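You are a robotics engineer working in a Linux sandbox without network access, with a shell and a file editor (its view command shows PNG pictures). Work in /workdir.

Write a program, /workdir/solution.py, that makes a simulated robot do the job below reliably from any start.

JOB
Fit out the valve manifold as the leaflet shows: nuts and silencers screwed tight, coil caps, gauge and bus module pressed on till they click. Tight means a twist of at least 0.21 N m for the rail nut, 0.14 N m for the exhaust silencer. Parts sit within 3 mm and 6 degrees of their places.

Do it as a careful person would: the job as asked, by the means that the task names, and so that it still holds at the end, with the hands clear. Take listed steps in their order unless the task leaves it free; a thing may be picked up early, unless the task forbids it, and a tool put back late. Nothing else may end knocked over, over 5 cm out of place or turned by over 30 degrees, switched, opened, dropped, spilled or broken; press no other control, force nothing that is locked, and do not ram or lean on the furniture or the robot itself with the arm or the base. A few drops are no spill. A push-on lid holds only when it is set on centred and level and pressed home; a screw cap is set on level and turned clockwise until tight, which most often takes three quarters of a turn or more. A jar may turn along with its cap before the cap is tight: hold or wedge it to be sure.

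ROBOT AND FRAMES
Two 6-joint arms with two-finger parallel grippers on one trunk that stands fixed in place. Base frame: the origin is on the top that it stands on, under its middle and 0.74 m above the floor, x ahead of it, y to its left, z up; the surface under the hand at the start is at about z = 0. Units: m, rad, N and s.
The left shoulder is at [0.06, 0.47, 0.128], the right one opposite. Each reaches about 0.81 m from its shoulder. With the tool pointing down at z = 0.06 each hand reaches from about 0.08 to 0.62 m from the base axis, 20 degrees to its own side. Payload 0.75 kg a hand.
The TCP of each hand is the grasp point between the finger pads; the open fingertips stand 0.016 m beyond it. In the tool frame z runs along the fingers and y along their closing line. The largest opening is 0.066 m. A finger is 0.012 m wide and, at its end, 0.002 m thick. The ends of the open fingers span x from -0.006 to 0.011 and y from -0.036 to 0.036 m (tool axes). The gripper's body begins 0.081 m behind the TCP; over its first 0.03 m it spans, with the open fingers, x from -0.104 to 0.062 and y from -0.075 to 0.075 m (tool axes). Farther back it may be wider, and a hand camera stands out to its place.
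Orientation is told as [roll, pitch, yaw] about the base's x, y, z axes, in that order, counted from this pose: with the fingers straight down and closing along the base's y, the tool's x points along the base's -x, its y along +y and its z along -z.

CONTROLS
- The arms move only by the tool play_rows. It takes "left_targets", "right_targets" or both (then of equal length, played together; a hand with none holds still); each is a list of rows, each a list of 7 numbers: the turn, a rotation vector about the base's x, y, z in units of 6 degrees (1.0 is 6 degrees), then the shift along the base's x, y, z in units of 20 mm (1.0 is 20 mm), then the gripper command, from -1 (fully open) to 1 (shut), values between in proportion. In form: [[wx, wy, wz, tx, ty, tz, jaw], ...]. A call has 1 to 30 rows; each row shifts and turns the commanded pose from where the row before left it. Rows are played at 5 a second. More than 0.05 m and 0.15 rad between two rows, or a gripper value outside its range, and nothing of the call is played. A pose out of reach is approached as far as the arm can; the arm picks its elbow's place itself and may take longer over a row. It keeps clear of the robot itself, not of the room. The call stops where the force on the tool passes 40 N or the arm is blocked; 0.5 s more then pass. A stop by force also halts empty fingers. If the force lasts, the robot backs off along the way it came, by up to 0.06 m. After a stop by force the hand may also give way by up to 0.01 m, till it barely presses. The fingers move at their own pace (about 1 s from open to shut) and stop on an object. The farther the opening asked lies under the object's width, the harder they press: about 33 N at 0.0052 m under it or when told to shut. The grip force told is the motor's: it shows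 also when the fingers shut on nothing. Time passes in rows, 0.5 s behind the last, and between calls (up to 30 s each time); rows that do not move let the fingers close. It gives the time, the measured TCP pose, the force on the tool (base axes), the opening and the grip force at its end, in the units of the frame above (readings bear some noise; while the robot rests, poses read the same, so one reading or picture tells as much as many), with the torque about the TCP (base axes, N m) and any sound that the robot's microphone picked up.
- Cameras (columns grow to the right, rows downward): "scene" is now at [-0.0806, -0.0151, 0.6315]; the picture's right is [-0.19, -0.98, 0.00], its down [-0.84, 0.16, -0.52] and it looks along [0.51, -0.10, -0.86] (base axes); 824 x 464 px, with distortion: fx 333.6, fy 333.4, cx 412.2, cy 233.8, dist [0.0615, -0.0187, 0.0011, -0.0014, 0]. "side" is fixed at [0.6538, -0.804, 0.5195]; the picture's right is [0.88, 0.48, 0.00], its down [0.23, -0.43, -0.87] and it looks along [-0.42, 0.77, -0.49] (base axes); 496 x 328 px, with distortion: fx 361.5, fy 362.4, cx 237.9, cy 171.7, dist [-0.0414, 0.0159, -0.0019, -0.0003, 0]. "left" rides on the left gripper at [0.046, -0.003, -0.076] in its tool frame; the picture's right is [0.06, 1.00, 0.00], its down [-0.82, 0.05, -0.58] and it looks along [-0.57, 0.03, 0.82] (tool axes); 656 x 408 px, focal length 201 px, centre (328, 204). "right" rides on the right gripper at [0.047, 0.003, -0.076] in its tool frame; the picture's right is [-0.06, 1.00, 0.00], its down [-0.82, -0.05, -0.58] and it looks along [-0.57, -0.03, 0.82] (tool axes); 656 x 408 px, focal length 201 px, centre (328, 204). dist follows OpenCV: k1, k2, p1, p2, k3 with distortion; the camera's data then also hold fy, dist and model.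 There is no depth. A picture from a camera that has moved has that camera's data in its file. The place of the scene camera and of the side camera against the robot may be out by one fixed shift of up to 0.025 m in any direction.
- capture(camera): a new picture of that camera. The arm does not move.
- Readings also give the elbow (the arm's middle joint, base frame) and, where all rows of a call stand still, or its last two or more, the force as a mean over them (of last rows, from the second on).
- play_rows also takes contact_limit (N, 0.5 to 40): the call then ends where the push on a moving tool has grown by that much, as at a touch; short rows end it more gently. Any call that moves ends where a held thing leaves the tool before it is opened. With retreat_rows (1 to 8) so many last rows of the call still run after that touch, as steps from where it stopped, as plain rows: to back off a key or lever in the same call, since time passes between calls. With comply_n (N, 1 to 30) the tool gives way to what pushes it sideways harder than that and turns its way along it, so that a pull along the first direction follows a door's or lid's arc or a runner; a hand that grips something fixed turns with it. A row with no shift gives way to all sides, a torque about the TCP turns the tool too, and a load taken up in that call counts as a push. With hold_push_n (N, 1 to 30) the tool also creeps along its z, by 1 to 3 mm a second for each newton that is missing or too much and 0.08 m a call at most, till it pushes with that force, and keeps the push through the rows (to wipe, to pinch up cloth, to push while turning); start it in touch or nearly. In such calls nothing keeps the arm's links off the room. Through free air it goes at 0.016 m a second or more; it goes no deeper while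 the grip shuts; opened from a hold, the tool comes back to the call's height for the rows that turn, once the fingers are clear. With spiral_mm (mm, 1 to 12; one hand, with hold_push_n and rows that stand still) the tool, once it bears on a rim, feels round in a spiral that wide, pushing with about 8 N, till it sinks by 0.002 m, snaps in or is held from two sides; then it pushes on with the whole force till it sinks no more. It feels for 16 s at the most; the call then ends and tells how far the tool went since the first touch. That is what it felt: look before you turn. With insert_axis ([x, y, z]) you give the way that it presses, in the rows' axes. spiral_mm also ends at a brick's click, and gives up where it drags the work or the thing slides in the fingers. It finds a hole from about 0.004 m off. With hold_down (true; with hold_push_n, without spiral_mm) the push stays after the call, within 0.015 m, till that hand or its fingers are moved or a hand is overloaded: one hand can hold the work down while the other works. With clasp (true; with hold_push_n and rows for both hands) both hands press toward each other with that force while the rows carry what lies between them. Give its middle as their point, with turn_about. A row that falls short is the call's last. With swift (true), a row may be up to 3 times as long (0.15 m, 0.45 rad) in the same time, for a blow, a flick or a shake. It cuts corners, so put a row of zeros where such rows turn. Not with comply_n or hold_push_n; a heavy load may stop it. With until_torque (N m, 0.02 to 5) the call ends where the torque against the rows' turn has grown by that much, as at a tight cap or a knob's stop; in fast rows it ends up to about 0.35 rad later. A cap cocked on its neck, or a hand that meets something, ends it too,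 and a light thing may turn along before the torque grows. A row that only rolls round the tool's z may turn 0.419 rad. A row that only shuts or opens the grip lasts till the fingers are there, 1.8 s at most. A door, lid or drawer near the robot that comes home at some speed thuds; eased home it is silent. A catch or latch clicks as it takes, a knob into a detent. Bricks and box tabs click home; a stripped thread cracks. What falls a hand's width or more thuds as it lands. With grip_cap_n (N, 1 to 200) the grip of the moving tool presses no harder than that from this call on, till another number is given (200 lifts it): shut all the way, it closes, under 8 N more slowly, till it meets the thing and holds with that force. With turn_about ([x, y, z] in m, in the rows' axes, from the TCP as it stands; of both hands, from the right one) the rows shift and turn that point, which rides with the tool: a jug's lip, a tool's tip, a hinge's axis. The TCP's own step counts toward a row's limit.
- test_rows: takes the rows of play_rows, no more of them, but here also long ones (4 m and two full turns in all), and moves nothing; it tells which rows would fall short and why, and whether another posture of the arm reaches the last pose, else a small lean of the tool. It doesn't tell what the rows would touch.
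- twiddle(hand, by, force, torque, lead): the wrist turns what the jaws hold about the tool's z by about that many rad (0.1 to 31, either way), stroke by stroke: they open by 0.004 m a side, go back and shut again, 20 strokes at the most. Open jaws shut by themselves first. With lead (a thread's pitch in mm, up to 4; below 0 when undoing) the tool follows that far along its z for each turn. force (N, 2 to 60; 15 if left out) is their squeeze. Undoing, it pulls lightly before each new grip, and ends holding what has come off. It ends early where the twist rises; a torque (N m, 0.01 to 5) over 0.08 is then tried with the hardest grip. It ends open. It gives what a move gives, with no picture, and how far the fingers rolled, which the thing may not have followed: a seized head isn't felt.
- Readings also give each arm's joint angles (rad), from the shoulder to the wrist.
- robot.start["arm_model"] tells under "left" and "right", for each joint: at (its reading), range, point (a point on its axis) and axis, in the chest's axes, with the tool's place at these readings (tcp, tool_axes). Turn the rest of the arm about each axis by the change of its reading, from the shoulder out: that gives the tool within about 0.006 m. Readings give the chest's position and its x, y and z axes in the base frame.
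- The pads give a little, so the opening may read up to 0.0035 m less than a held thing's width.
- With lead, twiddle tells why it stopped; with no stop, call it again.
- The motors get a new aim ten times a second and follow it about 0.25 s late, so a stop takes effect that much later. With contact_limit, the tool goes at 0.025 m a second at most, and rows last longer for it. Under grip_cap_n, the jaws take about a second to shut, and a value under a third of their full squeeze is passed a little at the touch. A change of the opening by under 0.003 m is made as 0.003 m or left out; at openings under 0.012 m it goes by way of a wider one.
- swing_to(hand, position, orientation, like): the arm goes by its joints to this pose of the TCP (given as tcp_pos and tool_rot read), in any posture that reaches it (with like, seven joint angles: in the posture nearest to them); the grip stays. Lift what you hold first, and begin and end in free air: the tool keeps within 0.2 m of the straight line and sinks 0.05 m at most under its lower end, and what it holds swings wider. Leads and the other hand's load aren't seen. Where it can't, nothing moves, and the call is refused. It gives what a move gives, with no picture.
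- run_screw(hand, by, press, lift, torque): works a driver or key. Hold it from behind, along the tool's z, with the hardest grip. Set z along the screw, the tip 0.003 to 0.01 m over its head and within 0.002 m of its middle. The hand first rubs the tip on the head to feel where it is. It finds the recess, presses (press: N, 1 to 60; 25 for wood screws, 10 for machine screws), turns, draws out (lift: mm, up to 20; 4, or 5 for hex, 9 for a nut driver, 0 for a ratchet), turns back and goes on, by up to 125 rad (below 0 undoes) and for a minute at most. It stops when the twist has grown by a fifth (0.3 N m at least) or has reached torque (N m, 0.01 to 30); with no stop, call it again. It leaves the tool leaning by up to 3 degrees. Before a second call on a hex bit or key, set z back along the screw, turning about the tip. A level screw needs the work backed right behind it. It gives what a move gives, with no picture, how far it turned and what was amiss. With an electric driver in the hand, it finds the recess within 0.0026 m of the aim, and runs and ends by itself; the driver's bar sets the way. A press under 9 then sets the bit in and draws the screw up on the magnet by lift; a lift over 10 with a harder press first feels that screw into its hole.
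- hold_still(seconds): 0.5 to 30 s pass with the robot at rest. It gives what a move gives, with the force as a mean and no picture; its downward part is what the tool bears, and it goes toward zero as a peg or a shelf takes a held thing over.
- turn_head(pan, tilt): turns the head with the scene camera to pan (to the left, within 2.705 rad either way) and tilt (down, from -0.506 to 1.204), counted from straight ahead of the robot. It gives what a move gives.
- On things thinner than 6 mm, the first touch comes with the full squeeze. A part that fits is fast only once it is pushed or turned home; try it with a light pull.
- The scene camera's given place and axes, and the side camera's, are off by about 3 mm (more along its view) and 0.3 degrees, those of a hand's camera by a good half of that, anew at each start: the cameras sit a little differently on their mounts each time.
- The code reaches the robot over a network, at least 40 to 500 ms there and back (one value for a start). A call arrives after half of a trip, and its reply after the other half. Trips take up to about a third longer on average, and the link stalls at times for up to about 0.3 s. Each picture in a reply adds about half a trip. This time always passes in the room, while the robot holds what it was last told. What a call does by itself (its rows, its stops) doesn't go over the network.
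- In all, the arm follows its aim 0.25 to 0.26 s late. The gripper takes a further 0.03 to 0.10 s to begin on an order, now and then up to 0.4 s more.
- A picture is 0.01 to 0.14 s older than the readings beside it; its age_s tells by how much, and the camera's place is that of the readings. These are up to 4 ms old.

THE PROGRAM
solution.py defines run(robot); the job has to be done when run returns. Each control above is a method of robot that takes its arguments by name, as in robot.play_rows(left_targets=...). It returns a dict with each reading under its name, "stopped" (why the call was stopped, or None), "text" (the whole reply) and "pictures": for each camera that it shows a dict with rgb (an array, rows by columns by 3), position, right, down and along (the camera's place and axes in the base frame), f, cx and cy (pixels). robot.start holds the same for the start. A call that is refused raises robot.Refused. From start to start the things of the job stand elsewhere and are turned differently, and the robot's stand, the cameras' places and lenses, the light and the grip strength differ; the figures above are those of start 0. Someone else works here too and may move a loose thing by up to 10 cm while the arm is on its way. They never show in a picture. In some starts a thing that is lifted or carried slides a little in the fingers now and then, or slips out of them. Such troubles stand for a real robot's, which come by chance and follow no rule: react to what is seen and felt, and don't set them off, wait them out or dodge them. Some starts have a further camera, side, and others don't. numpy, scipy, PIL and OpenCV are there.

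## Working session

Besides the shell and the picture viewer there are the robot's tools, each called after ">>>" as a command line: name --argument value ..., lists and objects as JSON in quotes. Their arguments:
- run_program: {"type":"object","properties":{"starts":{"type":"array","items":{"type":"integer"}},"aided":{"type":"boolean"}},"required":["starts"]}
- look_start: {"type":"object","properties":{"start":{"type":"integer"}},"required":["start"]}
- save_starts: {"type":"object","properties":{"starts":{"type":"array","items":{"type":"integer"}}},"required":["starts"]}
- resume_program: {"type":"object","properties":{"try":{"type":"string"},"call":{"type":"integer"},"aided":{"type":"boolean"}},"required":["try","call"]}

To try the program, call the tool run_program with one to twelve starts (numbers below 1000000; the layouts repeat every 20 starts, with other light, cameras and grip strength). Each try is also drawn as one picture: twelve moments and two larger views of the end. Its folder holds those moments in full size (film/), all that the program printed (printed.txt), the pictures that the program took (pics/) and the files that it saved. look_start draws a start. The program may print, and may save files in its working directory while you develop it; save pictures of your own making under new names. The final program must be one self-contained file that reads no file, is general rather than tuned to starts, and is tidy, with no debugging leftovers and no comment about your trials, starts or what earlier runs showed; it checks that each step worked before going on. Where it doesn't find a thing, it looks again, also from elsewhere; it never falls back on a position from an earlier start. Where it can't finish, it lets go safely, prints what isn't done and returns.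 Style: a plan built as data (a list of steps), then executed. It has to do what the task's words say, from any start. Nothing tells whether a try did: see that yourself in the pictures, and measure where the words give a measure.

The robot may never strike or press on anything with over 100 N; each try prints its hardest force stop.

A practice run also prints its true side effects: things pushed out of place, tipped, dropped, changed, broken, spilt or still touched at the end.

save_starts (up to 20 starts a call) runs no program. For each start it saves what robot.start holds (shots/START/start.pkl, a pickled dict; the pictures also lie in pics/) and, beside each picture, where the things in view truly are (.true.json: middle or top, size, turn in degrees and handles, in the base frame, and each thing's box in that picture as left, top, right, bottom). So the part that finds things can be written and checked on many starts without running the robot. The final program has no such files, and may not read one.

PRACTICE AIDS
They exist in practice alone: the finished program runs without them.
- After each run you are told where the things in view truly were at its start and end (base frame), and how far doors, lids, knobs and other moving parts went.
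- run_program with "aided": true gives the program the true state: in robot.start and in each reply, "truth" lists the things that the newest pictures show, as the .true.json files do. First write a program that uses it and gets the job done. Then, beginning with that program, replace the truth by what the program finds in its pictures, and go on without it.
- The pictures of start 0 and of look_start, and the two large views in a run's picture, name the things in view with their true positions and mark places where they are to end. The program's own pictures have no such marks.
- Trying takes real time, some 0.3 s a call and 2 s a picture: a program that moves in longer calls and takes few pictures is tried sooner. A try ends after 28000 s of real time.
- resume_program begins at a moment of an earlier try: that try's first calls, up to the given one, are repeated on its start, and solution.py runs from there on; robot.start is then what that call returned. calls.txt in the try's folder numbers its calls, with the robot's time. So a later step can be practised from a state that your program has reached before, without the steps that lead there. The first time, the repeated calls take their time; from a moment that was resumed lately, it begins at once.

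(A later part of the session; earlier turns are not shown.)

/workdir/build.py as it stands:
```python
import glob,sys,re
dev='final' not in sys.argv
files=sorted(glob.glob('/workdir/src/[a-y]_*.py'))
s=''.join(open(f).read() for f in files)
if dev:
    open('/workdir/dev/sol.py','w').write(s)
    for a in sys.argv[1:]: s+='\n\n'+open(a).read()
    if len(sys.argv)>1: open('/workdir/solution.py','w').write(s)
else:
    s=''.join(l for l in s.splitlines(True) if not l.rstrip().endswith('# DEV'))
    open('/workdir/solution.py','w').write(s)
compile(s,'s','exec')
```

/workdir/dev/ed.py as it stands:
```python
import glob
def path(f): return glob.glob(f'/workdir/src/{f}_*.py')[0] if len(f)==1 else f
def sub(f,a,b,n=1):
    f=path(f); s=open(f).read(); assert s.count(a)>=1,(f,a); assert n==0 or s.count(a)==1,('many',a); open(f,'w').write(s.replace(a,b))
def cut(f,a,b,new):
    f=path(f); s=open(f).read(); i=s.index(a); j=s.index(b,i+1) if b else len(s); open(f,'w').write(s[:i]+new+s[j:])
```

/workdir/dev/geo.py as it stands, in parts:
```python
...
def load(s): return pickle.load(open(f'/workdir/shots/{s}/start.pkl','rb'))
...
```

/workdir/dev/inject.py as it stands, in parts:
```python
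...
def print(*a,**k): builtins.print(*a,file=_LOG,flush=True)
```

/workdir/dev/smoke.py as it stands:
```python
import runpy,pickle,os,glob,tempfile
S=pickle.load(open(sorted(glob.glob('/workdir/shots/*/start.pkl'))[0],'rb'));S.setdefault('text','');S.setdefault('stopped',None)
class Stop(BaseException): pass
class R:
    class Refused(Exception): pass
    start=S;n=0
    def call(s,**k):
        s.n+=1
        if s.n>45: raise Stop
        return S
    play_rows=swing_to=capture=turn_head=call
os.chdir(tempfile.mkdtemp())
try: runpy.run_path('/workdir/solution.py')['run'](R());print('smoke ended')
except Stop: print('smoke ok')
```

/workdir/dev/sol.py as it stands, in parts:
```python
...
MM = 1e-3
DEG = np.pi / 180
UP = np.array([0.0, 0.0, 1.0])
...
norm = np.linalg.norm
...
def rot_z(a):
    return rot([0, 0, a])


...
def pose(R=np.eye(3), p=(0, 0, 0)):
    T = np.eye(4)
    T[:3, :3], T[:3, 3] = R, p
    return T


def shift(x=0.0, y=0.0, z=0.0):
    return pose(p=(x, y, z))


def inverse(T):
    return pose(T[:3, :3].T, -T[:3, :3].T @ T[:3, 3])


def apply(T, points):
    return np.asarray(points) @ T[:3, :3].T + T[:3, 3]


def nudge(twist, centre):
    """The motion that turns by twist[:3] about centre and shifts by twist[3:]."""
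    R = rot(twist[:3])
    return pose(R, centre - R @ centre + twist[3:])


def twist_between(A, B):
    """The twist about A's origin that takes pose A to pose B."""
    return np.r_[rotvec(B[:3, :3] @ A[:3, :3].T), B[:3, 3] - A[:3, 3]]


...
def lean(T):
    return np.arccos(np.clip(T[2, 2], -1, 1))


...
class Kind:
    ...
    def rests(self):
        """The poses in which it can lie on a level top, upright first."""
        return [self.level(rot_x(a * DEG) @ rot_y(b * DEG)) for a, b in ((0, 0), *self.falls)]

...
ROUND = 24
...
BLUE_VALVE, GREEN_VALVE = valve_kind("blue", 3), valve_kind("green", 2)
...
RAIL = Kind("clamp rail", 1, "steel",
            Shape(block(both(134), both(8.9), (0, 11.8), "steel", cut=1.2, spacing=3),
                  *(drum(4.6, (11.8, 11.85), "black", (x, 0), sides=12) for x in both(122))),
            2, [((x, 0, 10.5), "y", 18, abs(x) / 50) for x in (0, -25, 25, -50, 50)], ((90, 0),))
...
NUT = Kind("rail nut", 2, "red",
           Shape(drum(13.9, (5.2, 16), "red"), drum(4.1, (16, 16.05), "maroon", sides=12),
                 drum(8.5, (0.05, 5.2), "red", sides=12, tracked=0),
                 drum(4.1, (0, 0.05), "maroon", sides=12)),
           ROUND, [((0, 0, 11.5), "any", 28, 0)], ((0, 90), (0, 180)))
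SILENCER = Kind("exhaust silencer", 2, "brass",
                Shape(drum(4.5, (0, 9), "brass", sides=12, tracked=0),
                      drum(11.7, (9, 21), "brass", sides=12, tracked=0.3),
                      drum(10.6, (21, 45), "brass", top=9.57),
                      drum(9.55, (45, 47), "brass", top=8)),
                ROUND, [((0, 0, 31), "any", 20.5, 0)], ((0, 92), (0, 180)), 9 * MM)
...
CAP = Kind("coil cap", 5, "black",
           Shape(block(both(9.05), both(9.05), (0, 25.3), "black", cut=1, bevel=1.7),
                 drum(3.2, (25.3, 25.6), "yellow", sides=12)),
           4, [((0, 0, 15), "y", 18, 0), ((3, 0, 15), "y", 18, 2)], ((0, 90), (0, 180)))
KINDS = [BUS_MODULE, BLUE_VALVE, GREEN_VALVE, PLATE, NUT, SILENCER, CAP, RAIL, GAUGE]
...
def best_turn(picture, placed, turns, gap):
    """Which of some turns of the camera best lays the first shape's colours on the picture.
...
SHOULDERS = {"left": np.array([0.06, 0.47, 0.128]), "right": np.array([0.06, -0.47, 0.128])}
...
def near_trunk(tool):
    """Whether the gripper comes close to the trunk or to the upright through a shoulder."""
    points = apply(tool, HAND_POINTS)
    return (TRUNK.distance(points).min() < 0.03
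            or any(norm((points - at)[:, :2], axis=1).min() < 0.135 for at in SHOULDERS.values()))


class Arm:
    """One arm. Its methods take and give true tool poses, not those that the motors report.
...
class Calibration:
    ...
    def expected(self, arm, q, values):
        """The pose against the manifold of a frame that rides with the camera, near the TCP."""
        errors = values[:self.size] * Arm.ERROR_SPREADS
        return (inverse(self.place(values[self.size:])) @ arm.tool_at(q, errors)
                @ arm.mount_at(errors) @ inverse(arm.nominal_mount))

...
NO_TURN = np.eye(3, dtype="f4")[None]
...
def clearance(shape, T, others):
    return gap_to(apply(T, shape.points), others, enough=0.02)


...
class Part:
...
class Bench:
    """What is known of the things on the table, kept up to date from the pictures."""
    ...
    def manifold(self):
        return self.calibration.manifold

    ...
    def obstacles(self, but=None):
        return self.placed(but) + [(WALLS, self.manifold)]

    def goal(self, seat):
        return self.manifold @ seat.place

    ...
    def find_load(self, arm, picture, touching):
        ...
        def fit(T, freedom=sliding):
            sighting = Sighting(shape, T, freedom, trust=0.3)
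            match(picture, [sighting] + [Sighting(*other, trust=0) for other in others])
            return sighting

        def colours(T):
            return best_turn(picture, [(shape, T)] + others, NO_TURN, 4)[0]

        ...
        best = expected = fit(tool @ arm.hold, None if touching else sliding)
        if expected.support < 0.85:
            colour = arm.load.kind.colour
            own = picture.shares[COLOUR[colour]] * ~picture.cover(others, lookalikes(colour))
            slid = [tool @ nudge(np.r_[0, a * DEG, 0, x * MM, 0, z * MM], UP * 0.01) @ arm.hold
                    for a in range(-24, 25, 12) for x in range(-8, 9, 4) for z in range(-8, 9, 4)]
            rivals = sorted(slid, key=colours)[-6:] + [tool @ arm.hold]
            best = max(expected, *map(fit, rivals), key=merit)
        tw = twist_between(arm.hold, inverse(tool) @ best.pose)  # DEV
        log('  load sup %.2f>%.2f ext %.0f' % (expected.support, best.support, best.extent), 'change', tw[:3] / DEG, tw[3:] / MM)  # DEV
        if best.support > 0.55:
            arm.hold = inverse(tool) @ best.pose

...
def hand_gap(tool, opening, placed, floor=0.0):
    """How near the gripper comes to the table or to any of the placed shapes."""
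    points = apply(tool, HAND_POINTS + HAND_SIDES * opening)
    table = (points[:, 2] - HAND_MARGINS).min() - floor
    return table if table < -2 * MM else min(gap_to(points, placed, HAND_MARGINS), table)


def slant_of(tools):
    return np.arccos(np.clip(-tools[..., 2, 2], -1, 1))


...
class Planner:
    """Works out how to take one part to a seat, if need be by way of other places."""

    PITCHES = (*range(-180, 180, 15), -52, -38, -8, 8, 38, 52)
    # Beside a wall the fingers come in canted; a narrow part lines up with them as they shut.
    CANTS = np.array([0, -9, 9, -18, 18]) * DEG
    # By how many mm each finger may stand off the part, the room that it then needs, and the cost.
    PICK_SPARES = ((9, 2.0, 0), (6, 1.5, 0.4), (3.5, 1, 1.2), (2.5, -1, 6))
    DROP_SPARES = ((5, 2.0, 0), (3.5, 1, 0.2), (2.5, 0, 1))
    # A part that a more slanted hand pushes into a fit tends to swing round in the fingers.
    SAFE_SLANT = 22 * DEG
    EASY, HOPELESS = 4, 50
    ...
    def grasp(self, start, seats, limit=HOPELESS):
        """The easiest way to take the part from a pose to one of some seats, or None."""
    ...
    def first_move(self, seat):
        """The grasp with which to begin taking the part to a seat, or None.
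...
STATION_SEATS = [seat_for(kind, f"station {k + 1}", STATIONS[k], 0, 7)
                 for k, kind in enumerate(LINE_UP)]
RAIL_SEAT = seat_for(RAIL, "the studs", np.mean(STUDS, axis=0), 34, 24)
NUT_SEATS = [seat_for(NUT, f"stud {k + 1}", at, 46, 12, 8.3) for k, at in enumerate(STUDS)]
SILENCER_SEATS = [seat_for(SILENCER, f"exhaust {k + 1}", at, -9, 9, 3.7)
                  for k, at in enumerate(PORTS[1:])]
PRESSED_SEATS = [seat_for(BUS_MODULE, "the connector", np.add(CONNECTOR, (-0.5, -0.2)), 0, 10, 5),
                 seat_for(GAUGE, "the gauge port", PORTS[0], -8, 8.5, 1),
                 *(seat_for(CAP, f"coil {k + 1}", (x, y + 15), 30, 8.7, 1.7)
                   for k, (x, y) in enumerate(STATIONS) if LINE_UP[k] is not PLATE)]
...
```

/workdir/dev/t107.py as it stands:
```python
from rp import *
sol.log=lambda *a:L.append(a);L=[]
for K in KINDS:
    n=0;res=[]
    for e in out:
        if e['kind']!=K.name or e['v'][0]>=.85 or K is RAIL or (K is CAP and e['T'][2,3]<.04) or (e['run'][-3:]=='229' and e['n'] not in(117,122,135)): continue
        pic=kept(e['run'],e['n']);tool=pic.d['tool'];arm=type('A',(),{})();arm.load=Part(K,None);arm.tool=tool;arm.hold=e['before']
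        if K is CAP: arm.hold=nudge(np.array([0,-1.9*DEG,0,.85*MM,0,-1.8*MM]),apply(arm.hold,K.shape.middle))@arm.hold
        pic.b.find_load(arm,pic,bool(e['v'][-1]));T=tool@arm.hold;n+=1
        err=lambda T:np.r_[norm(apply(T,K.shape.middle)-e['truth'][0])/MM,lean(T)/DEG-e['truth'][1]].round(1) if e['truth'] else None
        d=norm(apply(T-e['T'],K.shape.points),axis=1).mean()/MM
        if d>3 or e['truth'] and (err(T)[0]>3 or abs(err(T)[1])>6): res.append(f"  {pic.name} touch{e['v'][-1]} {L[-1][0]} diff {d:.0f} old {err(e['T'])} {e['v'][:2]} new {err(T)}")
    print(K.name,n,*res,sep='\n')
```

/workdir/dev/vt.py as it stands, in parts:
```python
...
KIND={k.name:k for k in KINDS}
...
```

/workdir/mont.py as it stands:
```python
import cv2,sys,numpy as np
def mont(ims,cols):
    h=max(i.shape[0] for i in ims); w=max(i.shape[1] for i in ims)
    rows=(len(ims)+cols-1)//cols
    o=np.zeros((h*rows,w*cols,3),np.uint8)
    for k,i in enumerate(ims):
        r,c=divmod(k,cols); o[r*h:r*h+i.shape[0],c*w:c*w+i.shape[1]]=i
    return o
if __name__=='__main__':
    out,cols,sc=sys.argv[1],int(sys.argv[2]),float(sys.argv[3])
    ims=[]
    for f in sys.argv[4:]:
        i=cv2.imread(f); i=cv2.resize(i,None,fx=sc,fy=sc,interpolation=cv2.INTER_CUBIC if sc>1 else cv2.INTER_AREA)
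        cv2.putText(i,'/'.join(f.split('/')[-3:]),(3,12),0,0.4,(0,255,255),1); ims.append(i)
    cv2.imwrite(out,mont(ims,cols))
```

```bash
cd /workdir && cat > dev/e53.py <<'E'
from ed import *
cut('g','''        def colours(T):''','''        tw = twist_between(arm.hold''','''        def swung(angle):
            slid = [tool @ nudge(np.r_[0, angle, 0, x * MM, 0, z * MM], UP * 0.01) @ arm.hold
                    for x in range(-8, 9, 4) for z in range(-8, 9, 4)]
            return max(slid, key=lambda T: best_turn(picture, [(shape, T)] + others, NO_TURN, 8)[0])

        def merit(sighting):
            moved = norm(apply(sighting.pose - tool @ arm.hold, shape.points), axis=1).mean()
            bonus = 1 + (sighting is expected) * (0.6 if touching else 0.1)
            return bonus * sighting.support ** 2 / (1 + (moved / 0.016) ** 2)

        best = expected = fit(tool @ arm.hold, None if touching else sliding)
        if expected.support < 0.85:
            rivals = [tool @ arm.hold] + [swung(angle * DEG) for angle in range(-36, 37, 12)]
            best = max(expected, *map(fit, rivals), key=merit)
''')
E
cd dev && python e53.py && cd .. && python build.py && sed -i 's/ or K is RAIL or (K is CAP and e\[.T.\]\[2,3\]<.04)/ or K is CAP/' dev/t107.py && OMP_NUM_THREADS=1 python dev/t107.py | sed 's/  */ /g'
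```

```text
bus module
7
 167:139 touch0 load sup 0.79>0.98 ext 169 diff 12 old None [0.53, 0.71] new None
 167:140 touch0 load sup 0.63>0.99 ext 169 diff 11 old None [0.72, 0.72] new None
 167:141 touch0 load sup 0.64>0.99 ext 169 diff 11 old None [0.71, 0.71] new None
 167:147 touch0 load sup 0.49>0.77 ext 168 diff 6 old None [0.69, 0.69] new None
 167:149 touch0 load sup 0.73>0.73 ext 168 diff 3 old None [0.78, 0.78] new None
 213:184 touch0 load sup 0.49>0.72 ext 139 diff 6 old None [0.49, 0.95] new None
blue valve
6
green valve
15
blanking plate
22
rail nut
7
 167:085 touch1 load sup 0.71>0.94 ext 72 diff 3 old [ 2.1 16.5] [0.7, 0.9] new [0.8 0.3]
 228:121 touch0 load sup 0.45>0.74 ext 89 diff 4 old [ 1.6 -1.8] [0.48, 0.87] new [2.7 8.6]
exhaust silencer
5
 229:117 touch1 load sup 0.45>0.90 ext 67 diff 2 old [ 0.5 -2.2] [0.54, 0.97] new [ 1.7 -8.3]
 229:122 touch1 load sup 0.54>0.88 ext 62 diff 6 old [ 6. 24.] [0.53, 0.92] new [1.6 0.4]
coil cap
0
clamp rail
18
 168:067 touch1 load sup 0.47>0.95 ext 135 diff 5 old [6.8 0.1] [0.5, 0.95] new [1.5 0.5]
 188:076 touch1 load sup 0.48>0.98 ext 143 diff 8 old [9. 0.9] [0.46, 0.97] new [1. 0.4]
 189:058 touch1 load sup 0.81>0.81 ext 128 diff 9 old [9.5 0.8] [0.77, 0.97] new [1.9 0.2]
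 189:059 touch0 load sup 0.55>0.55 ext 132 diff 14 old [ 0.2 -0.2] [0.54, 0.98] new [10.3 -6. ]
 218:061 touch1 load sup 0.56>0.93 ext 132 diff 10 old [10.8 0.3] [0.56, 0.96] new [0.8 0.5]
 220:082 touch1 load sup 0.55>0.96 ext 157 diff 8 old [6.4 0.9] [0.54, 0.96] new [1.2 0.3]
 228:105 touch1 load sup 0.66>0.98 ext 133 diff 7 old [ 7.6 -178.5] [0.62, 0.99] new [ 1.1 -178. ]
gauge
58
 169:179 touch1 load sup 0.43>0.83 ext 178 diff 4 old None [0.37, 0.72] new None
 171:164 touch0 load sup 0.43>0.81 ext 151 diff 4 old None [0.43, 0.83] new None
 184:134 touch0 load sup 0.40>0.52 ext 159 diff 5 old None [0.41, 0.6] new None
 214:178 touch0 load sup 0.39>0.77 ext 157 diff 3 old None [0.33, 0.88] new None
 214:191 touch0 load sup 0.42>0.81 ext 157 diff 3 old None [0.38, 0.86] new None
 216:192 touch1 load sup 0.66>0.98 ext 185 diff 3 old None [0.7, 0.83] new None
 224:139 touch0 load sup 0.66>0.83 ext 189 diff 4 old None [0.65, 0.94] new None
```

```bash
cd /workdir && cat > dev/e54.py <<'E'
from ed import *
sub('g','''            best = max(expected, *map(fit, rivals), key=merit)''','''            best = max(expected, *(fit(fit(T).pose) for T in rivals), key=merit)''')
sub('g','''others, NO_TURN, 8)[0])''','''others, NO_TURN, 6)[0])''')
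E
cd dev && python e54.py && cd .. && python build.py && OMP_NUM_THREADS=1 python dev/t107.py | sed 's/  */ /g'
```

```text
bus module
7
 167:139 touch0 load sup 0.79>0.98 ext 169 diff 12 old None [0.53, 0.71] new None
 167:140 touch0 load sup 0.63>0.98 ext 169 diff 11 old None [0.72, 0.72] new None
 167:141 touch0 load sup 0.64>0.98 ext 169 diff 11 old None [0.71, 0.71] new None
 167:147 touch0 load sup 0.49>0.75 ext 168 diff 7 old None [0.69, 0.69] new None
 167:149 touch0 load sup 0.73>0.73 ext 168 diff 3 old None [0.78, 0.78] new None
 213:184 touch0 load sup 0.49>0.73 ext 139 diff 6 old None [0.49, 0.95] new None
blue valve
6
green valve
15
blanking plate
22
rail nut
7
 228:121 touch0 load sup 0.45>0.84 ext 78 diff 3 old [ 1.6 -1.8] [0.48, 0.87] new [ 4.6 -4. ]
exhaust silencer
5
 229:122 touch1 load sup 0.54>0.89 ext 63 diff 6 old [ 6. 24.] [0.53, 0.92] new [1.6 1. ]
coil cap
0
clamp rail
18
 168:067 touch1 load sup 0.47>0.94 ext 135 diff 5 old [6.8 0.1] [0.5, 0.95] new [1.5 0.5]
 188:076 touch1 load sup 0.48>0.98 ext 143 diff 9 old [9. 0.9] [0.46, 0.97] new [0.5 0.4]
 189:058 touch1 load sup 0.81>0.81 ext 128 diff 9 old [9.5 0.8] [0.77, 0.97] new [1.9 0.2]
 189:059 touch0 load sup 0.55>0.90 ext 124 diff 9 old [ 0.2 -0.2] [0.54, 0.98] new [ 8.9 -1.8]
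 218:061 touch1 load sup 0.56>0.93 ext 132 diff 10 old [10.8 0.3] [0.56, 0.96] new [0.9 0.5]
 220:082 touch1 load sup 0.55>0.97 ext 156 diff 8 old [6.4 0.9] [0.54, 0.96] new [1.1 0.3]
 228:105 touch1 load sup 0.66>0.98 ext 133 diff 7 old [ 7.6 -178.5] [0.62, 0.99] new [ 0.9 -178.1]
gauge
58
 169:161 touch0 load sup 0.53>0.95 ext 160 diff 3 old None [0.55, 0.78] new None
 171:172 touch1 load sup 0.63>0.91 ext 182 diff 3 old None [0.64, 0.99] new None
 184:134 touch0 load sup 0.40>0.93 ext 161 diff 5 old None [0.41, 0.6] new None
 214:162 touch0 load sup 0.53>0.84 ext 154 diff 3 old None [0.55, 0.88] new None
 214:178 touch0 load sup 0.39>0.75 ext 197 diff 5 old None [0.33, 0.88] new None
 214:191 touch0 load sup 0.42>0.73 ext 189 diff 5 old None [0.38, 0.86] new None
 216:192 touch1 load sup 0.66>0.98 ext 183 diff 3 old None [0.7, 0.83] new None
 216:193 touch0 load sup 0.82>0.98 ext 188 diff 3 old None [0.82, 0.82] new None
```

```bash
cd /workdir && cat > dev/t111.py <<'E'
from vt import *
S=pickle.load(open(sorted(glob.glob('/workdir/shots/*/start.pkl'))[0],'rb'))
rb=type('R',(),dict(start=S))();arms=[Arm(rb,n) for n in SHOULDERS]
Arm.can_work_at=lambda s,T:not near_trunk(T)
ALL=STATION_SEATS+[RAIL_SEAT]+NUT_SEATS+SILENCER_SEATS+PRESSED_SEATS
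rng=np.random.default_rng(int(sys.argv[1]));N=int(sys.argv[2])
runs=sorted(glob.glob('runs/030_*'))
for K in KINDS:
  if len(sys.argv)>3 and K.name.split()[-1] not in sys.argv[3:] or K is GREEN_VALVE: continue
  for ri,rest in enumerate(K.rests):
    if not ri: continue
    res=[];t0=time.process_time()
    for _ in range(N):
        run=rng.choice(runs);b=None
        for f in sorted(glob.glob(run+'/k/*.pkl'))[12::3]:
            d=pickle.load(open(f,'rb'))
            if d.get('load')==K.name: break
        b=Bench(arms,d['manifold'],d['manifold']@d['leaflet']);b.parts=[Part(KIND[n],T,sf,fi) for n,T,fi,sf in d['parts']]
        for a in arms: a.elbow_room=0.17+b.manifold[1,3]*np.sign(a.shoulder[1])
        seat=[q for q in ALL if q.kind is K and not any(p.fitted and norm(p.pose[:3,3]-b.goal(q)[:3,3])<.008 for p in b.parts)][0]
        while 1:
            T=b.manifold@pose(rot_z(rng.uniform(0,6.3)),[rng.uniform(-.35,.35),rng.uniform(-.22,.2),0])@rest
            if clearance(K.shape,T,b.obstacles())>.004: break
        part=Part(K,T);b.parts.append(part);s=''
        for k in range(7):
            g=Planner(b,part).first_move(seat)
            if not g: s+=' NONE@%d,%d'%tuple(T[:2,3]/MM);break
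            part.pose=b.goal(g.seat);part.moves+=1
            s+=' %s%.0f/%.0f'%(g.seat.name[4:5] if g.seat.name!=seat.name else 'OK',lean(part.pose)/DEG,slant_of(part.pose@inverse(g.hold))/DEG)
            if g.seat.name==seat.name: break
        res.append(s)
    print(K.name,K.falls[ri-1],'%.0fs'%((time.process_time()-t0)/N),' |'.join(res),flush=True)
E
OMP_NUM_THREADS=1 timeout 550 python dev/t111.py 0 4
```

```text
bus module (0, 90) 1s  NONE@58,321 | t0/45 OK0/15 | t90/0 t0/30 OK0/0 | t0/38 OK0/8
bus module (90, 0) 2s  t0/38 OK0/8 | NONE@520,74 | t90/0 t0/38 OK0/8 | NONE@230,-363
bus module (0, 180) 3s  t90/60 t0/52 OK0/0 | t90/45 OK0/30 | t90/45 t0/38 OK0/0 | t90/30 OK0/30
bus module (149.5, 0) 3s  t90/30 OK0/30 | t90/30 t0/38 OK0/8 | t90/15 OK0/30 | t90/30 t0/45 OK0/0
blue valve (0, 90) 3s  t90/0 t0/38 OK0/8 | t90/0 t0/38 OK0/8 | t0/60 OK0/8 | t90/0 t0/38 OK0/8
blue valve (0, -90) 2s  t90/15 OK0/52 | t0/38 OK0/8 | t90/15 t0/52 OK0/15 | t0/60 OK0/15
blue valve (90, 0) 1s  t0/38 OK0/8 | t0/45 OK0/8 | t0/45 OK0/15 | t0/60 OK0/15
blue valve (-90, 0) 2s  t90/30 OK0/30 | t0/38 OK0/8 | NONE@137,-340 | t0/45 OK0/8
blue valve (0, 180) 4s  t90/60 OK0/30 | t90/60 t0/60 OK0/8 | t90/45 OK0/30 | t90/30 OK0/38
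blanking plate (0, 90) 1s  t0/52 OK0/0 | t90/0 t0/45 OK0/0 | t0/60 OK0/0 | t90/15 t0/52 OK0/0
blanking plate (0, -90) 2s  t90/0 t0/38 OK0/8 | t0/60 OK0/15 | t90/0 t0/38 OK0/0 | t90/30 t0/38 OK0/0
blanking plate (90, 0) 1s  t0/60 OK0/15 | t90/15 t0/38 OK0/0 | t0/60 OK0/0 | t0/38 OK0/0
blanking plate (-90, 0) 0s  t0/30 OK0/0 | t0/52 OK0/0 | t0/45 OK0/0 | t0/38 OK0/0
blanking plate (0, 180) 3s  t90/60 OK0/30 | t90/45 t0/52 OK0/0 | t90/45 t0/38 OK0/8 | t180/0 t180/0 t90/60 OK0/30
rail nut (0, 90) 0s  OK0/60 | t0/52 OK0/0 | OK0/45 | t0/45 OK0/15
rail nut (0, 180) 3s  NONE@415,287 | NONE@402,276 | NONE@154,-310 | NONE@306,-97
exhaust silencer (0, 92) 1s  OK0/38 | OK0/45 | OK0/38 | t92/13 OK0/38
exhaust silencer (0, 180) 25s  t180/0 t180/0 t180/0 t180/0 t180/0 t180/0 t180/0 | t180/0 t180/0 t180/0 t180/0 t180/0 t180/0 t180/0 | t180/0 t180/0 t180/0 t180/0 t180/0 t180/0 t180/0 | NONE@83,1
coil cap (0, 90) 2s  t90/0 t0/52 OK0/0 | t90/0 t0/38 OK0/8 | t0/52 OK0/8 | t0/38 OK0/0
coil cap (0, 180) 19s  t180/0 t180/0 t180/0 t180/0 t180/0 t180/0 t180/0 | t180/15 t180/0 t180/0 t180/0 t180/0 t180/0 t180/0 | t180/30 t180/0 t180/0 t180/0 t180/0 t180/0 t180/0 | t180/0 t180/0 t180/0 t180/0 t180/0 t180/0 t180/0
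clamp rail (90, 0) 0s  NONE@474,314 | NONE@219,-82 | NONE@196,76 | NONE@113,164
gauge (0, 51) 0s  g0/38 OK0/0 | g0/30 OK0/0 | g0/30 OK0/0 | g0/15 OK0/0
gauge (0, 90) 1s  g0/45 OK0/0 | r0/38 OK0/15 | g0/45 OK0/0 | t51/24 OK0/8
gauge (0, 180) 9s  t180/0 t90/60 r0/45 g0/30 OK0/0 | t90/45 g0/30 OK0/0 | t90/45 g0/30 OK0/0 | t180/0 t90/60 r0/45 g0/30 OK0/0
```

```bash
cd /workdir && cat > dev/t112.py <<'E'
from vt import *
S=pickle.load(open(sorted(glob.glob('/workdir/shots/*/start.pkl'))[0],'rb'))
rb=type('R',(),dict(start=S))();arms=[Arm(rb,n) for n in SHOULDERS]
Arm.can_work_at=lambda s,T:not near_trunk(T)
M=pose(rot_z(-90*DEG),(.339,0,0));b=Bench(arms,M,M@shift(0,.235))
for K,ri in((CAP,2),(SILENCER,2),(NUT,2),(RAIL,1)):
    part=Part(K,shift(.3,.28)@K.rests[ri]);b.parts=[part];P=Planner(b,part)
    print(K.name,len(P.beds),len(P.stands),[round(apply(K.rests[1],np.array(g[0])*MM)[2]/MM,1) for g in K.grips])
    G=[P.grasp(part.pose,[q]) for q in P.beds+P.stands if abs(lean(q.place)-lean(part.pose))>.5];print('  feasible',sum(g is not None for g in G),len(G),[round(g.cost,1) for g in G if g][:10])
    for r in K.rests:
        T=r@P.turns[:,None]@P.tools[:,0];ok=[]
        for j in range(T.shape[1]):
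            for t in T[:,j]:
                if slant_of(t)<62*DEG and abs(t[2,1])<.1 and hand_gap(t,P.widths[j]+.005,[])>0: ok.append(round(np.arctan2(P.tools[j,0][2,0],-P.tools[j,0][2,2])/DEG))
        print('  rest',round(lean(r)/DEG),sorted(set(ok)))
E
OMP_NUM_THREADS=1 python dev/t112.py | sed 's/np.float64//g'
```

```text
coil cap 96 18 [(9.1), (6.1)]
  feasible 0 66 []
  rest 0 [-52, -45, -38, -30, -15, -8, 0, 8, 15, 30, 38]
  rest 90 [-135, -120, -105, -90, -75, -60, -52, 38, 45, 52, 60, 75, 90, 105, 120]
  rest 180 [-180, -165, -150, 135, 150, 165]
exhaust silencer 96 3 [(11.2)]
  feasible 0 51 []
  rest 0 [-60, -52, -45, -38, -30, -15, -8, 0, 8, 15, 30, 38, 45]
  rest 92 [-135, -120, -105, -90, -75, -60, -52, 38, 45, 52, 60, 75, 90, 105, 120]
  rest 180 [-180, -165, -150, 135, 150, 165]
rail nut 96 6 [(13.9)]
  feasible 0 54 []
  rest 0 [-52, -45, -38, -30, -15, -8, 0, 8, 15, 30, 38]
  rest 90 [-135, -120, -105, -90, -75, -60, -52, 38, 45, 52, 60, 75, 90, 105, 120]
  rest 180 [-180]
clamp rail 26 22 [(8.9), (8.9), (8.9), (8.9), (8.9)]
  feasible 0 22 []
  rest 0 [-52, -45, -38, -30, -15, -8, 0, 8, 15, 30, 38]
  rest 90 []
```

```bash
cd /workdir && cat > dev/e55.py <<'E'
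from ed import *
sub('h','''    PITCHES = (*range(-180, 180, 15), -52, -38, -8, 8, 38, 52)''','''    PITCHES = (*range(-180, 180, 15), -142, -128, -52, -38, -8, 8, 38, 52, 128, 142)''')
sub('c','''           ROUND, [((0, 0, 11.5), "any", 28, 0)], ((0, 90), (0, 180)))''','''           ROUND, [((0, 0, 11.5), "any", 28, 0), ((0, 0, 7), "any", 28, 2)], ((0, 90), (0, 180)))''')
E
cd dev && python e55.py && cd .. && python build.py && OMP_NUM_THREADS=1 timeout 550 python dev/t111.py 1 6 nut silencer cap module
```

```text
bus module (0, 90) 1s  t0/38 OK0/0 | t90/15 OK0/30 | t0/30 OK0/0 | t0/52 OK0/0 | t0/38 OK0/0 | t90/45 t0/45 OK0/0
bus module (90, 0) 1s  t90/0 t0/52 OK0/0 | t90/30 OK0/30 | t0/38 OK0/0 | t90/0 t0/52 OK0/15 | t0/38 OK0/0 | t0/38 OK0/8
bus module (0, 180) 4s  t90/45 OK0/30 | t90/45 t0/52 OK0/0 | t90/45 OK0/30 | t90/45 OK0/52 | t180/0 t90/45 t0/38 OK0/8 | t90/30 OK0/30
bus module (149.5, 0) 4s  t90/45 t0/38 OK0/0 | NONE@112,15 | t180/0 t90/52 t0/38 OK0/0 | t90/52 t0/52 OK0/15 | t90/15 OK0/30 | t90/38 t0/52 OK0/0
rail nut (0, 90) 3s  t0/38 OK0/0 | t0/52 OK0/0 | t0/52 OK0/8 | OK0/52 | t0/52 OK0/0 | t90/0 OK0/38
rail nut (0, 180) 37s  t180/30 t90/38 OK0/38 | t90/52 OK0/38 | t90/38 OK0/38 | t180/0 t180/0 t180/0 t180/0 t180/0 t180/0 t180/0 | t90/52 t0/38 OK0/0 | t90/52 OK0/38
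exhaust silencer (0, 92) 4s  t92/2 OK0/38 | t92/2 OK0/38 | OK0/52 | t92/2 OK0/38 | OK0/38 | t92/2 OK0/38
exhaust silencer (0, 180) 5s  NONE@135,354 | t92/36 OK0/38 | t92/36 OK0/38 | t92/36 OK0/38 | t92/36 OK0/38 | t92/36 OK0/38
coil cap (0, 90) 4s  t0/52 OK0/0 | t90/0 t0/52 OK0/0 | t90/15 t0/52 OK0/0 | t90/30 t0/52 OK0/0 | t90/0 t0/52 OK0/0 | t90/15 t0/52 OK0/0
coil cap (0, 180) 8s  t90/38 t0/52 OK0/0 | t90/38 t0/52 OK0/0 | NONE@95,335 | t180/0 t180/0 t180/0 t180/0 t180/0 t180/0 t180/0 | t90/38 t0/52 OK0/0 | t180/0 t90/38 OK0/52
```

```bash
cd /workdir && cp -r src bak/src033 && ls bak && python build.py dev/trace.py && python dev/lint.py; OMP_NUM_THREADS=1 python dev/smoke.py 2>&1 | tail -5; diff -r bak/src030 src | wc -l
```

```text
final030.py
src021
src028
src029
src030
src033
unused globals []
unknown attrs ['Refused', 'environ', 'equations', 'extract_stack', 'flush', 'makedirs', 'neighbors', 'process_time', 'simplices', 'start', 'test_rows']
unused attrs ['table']
long lines [(2528, 182), (2531, 105), (2533, 282), (2534, 239), (2537, 132), (2538, 228), (2539, 118), (2540, 113), (2550, 117), (2554, 114)]
smoke ok
180
```

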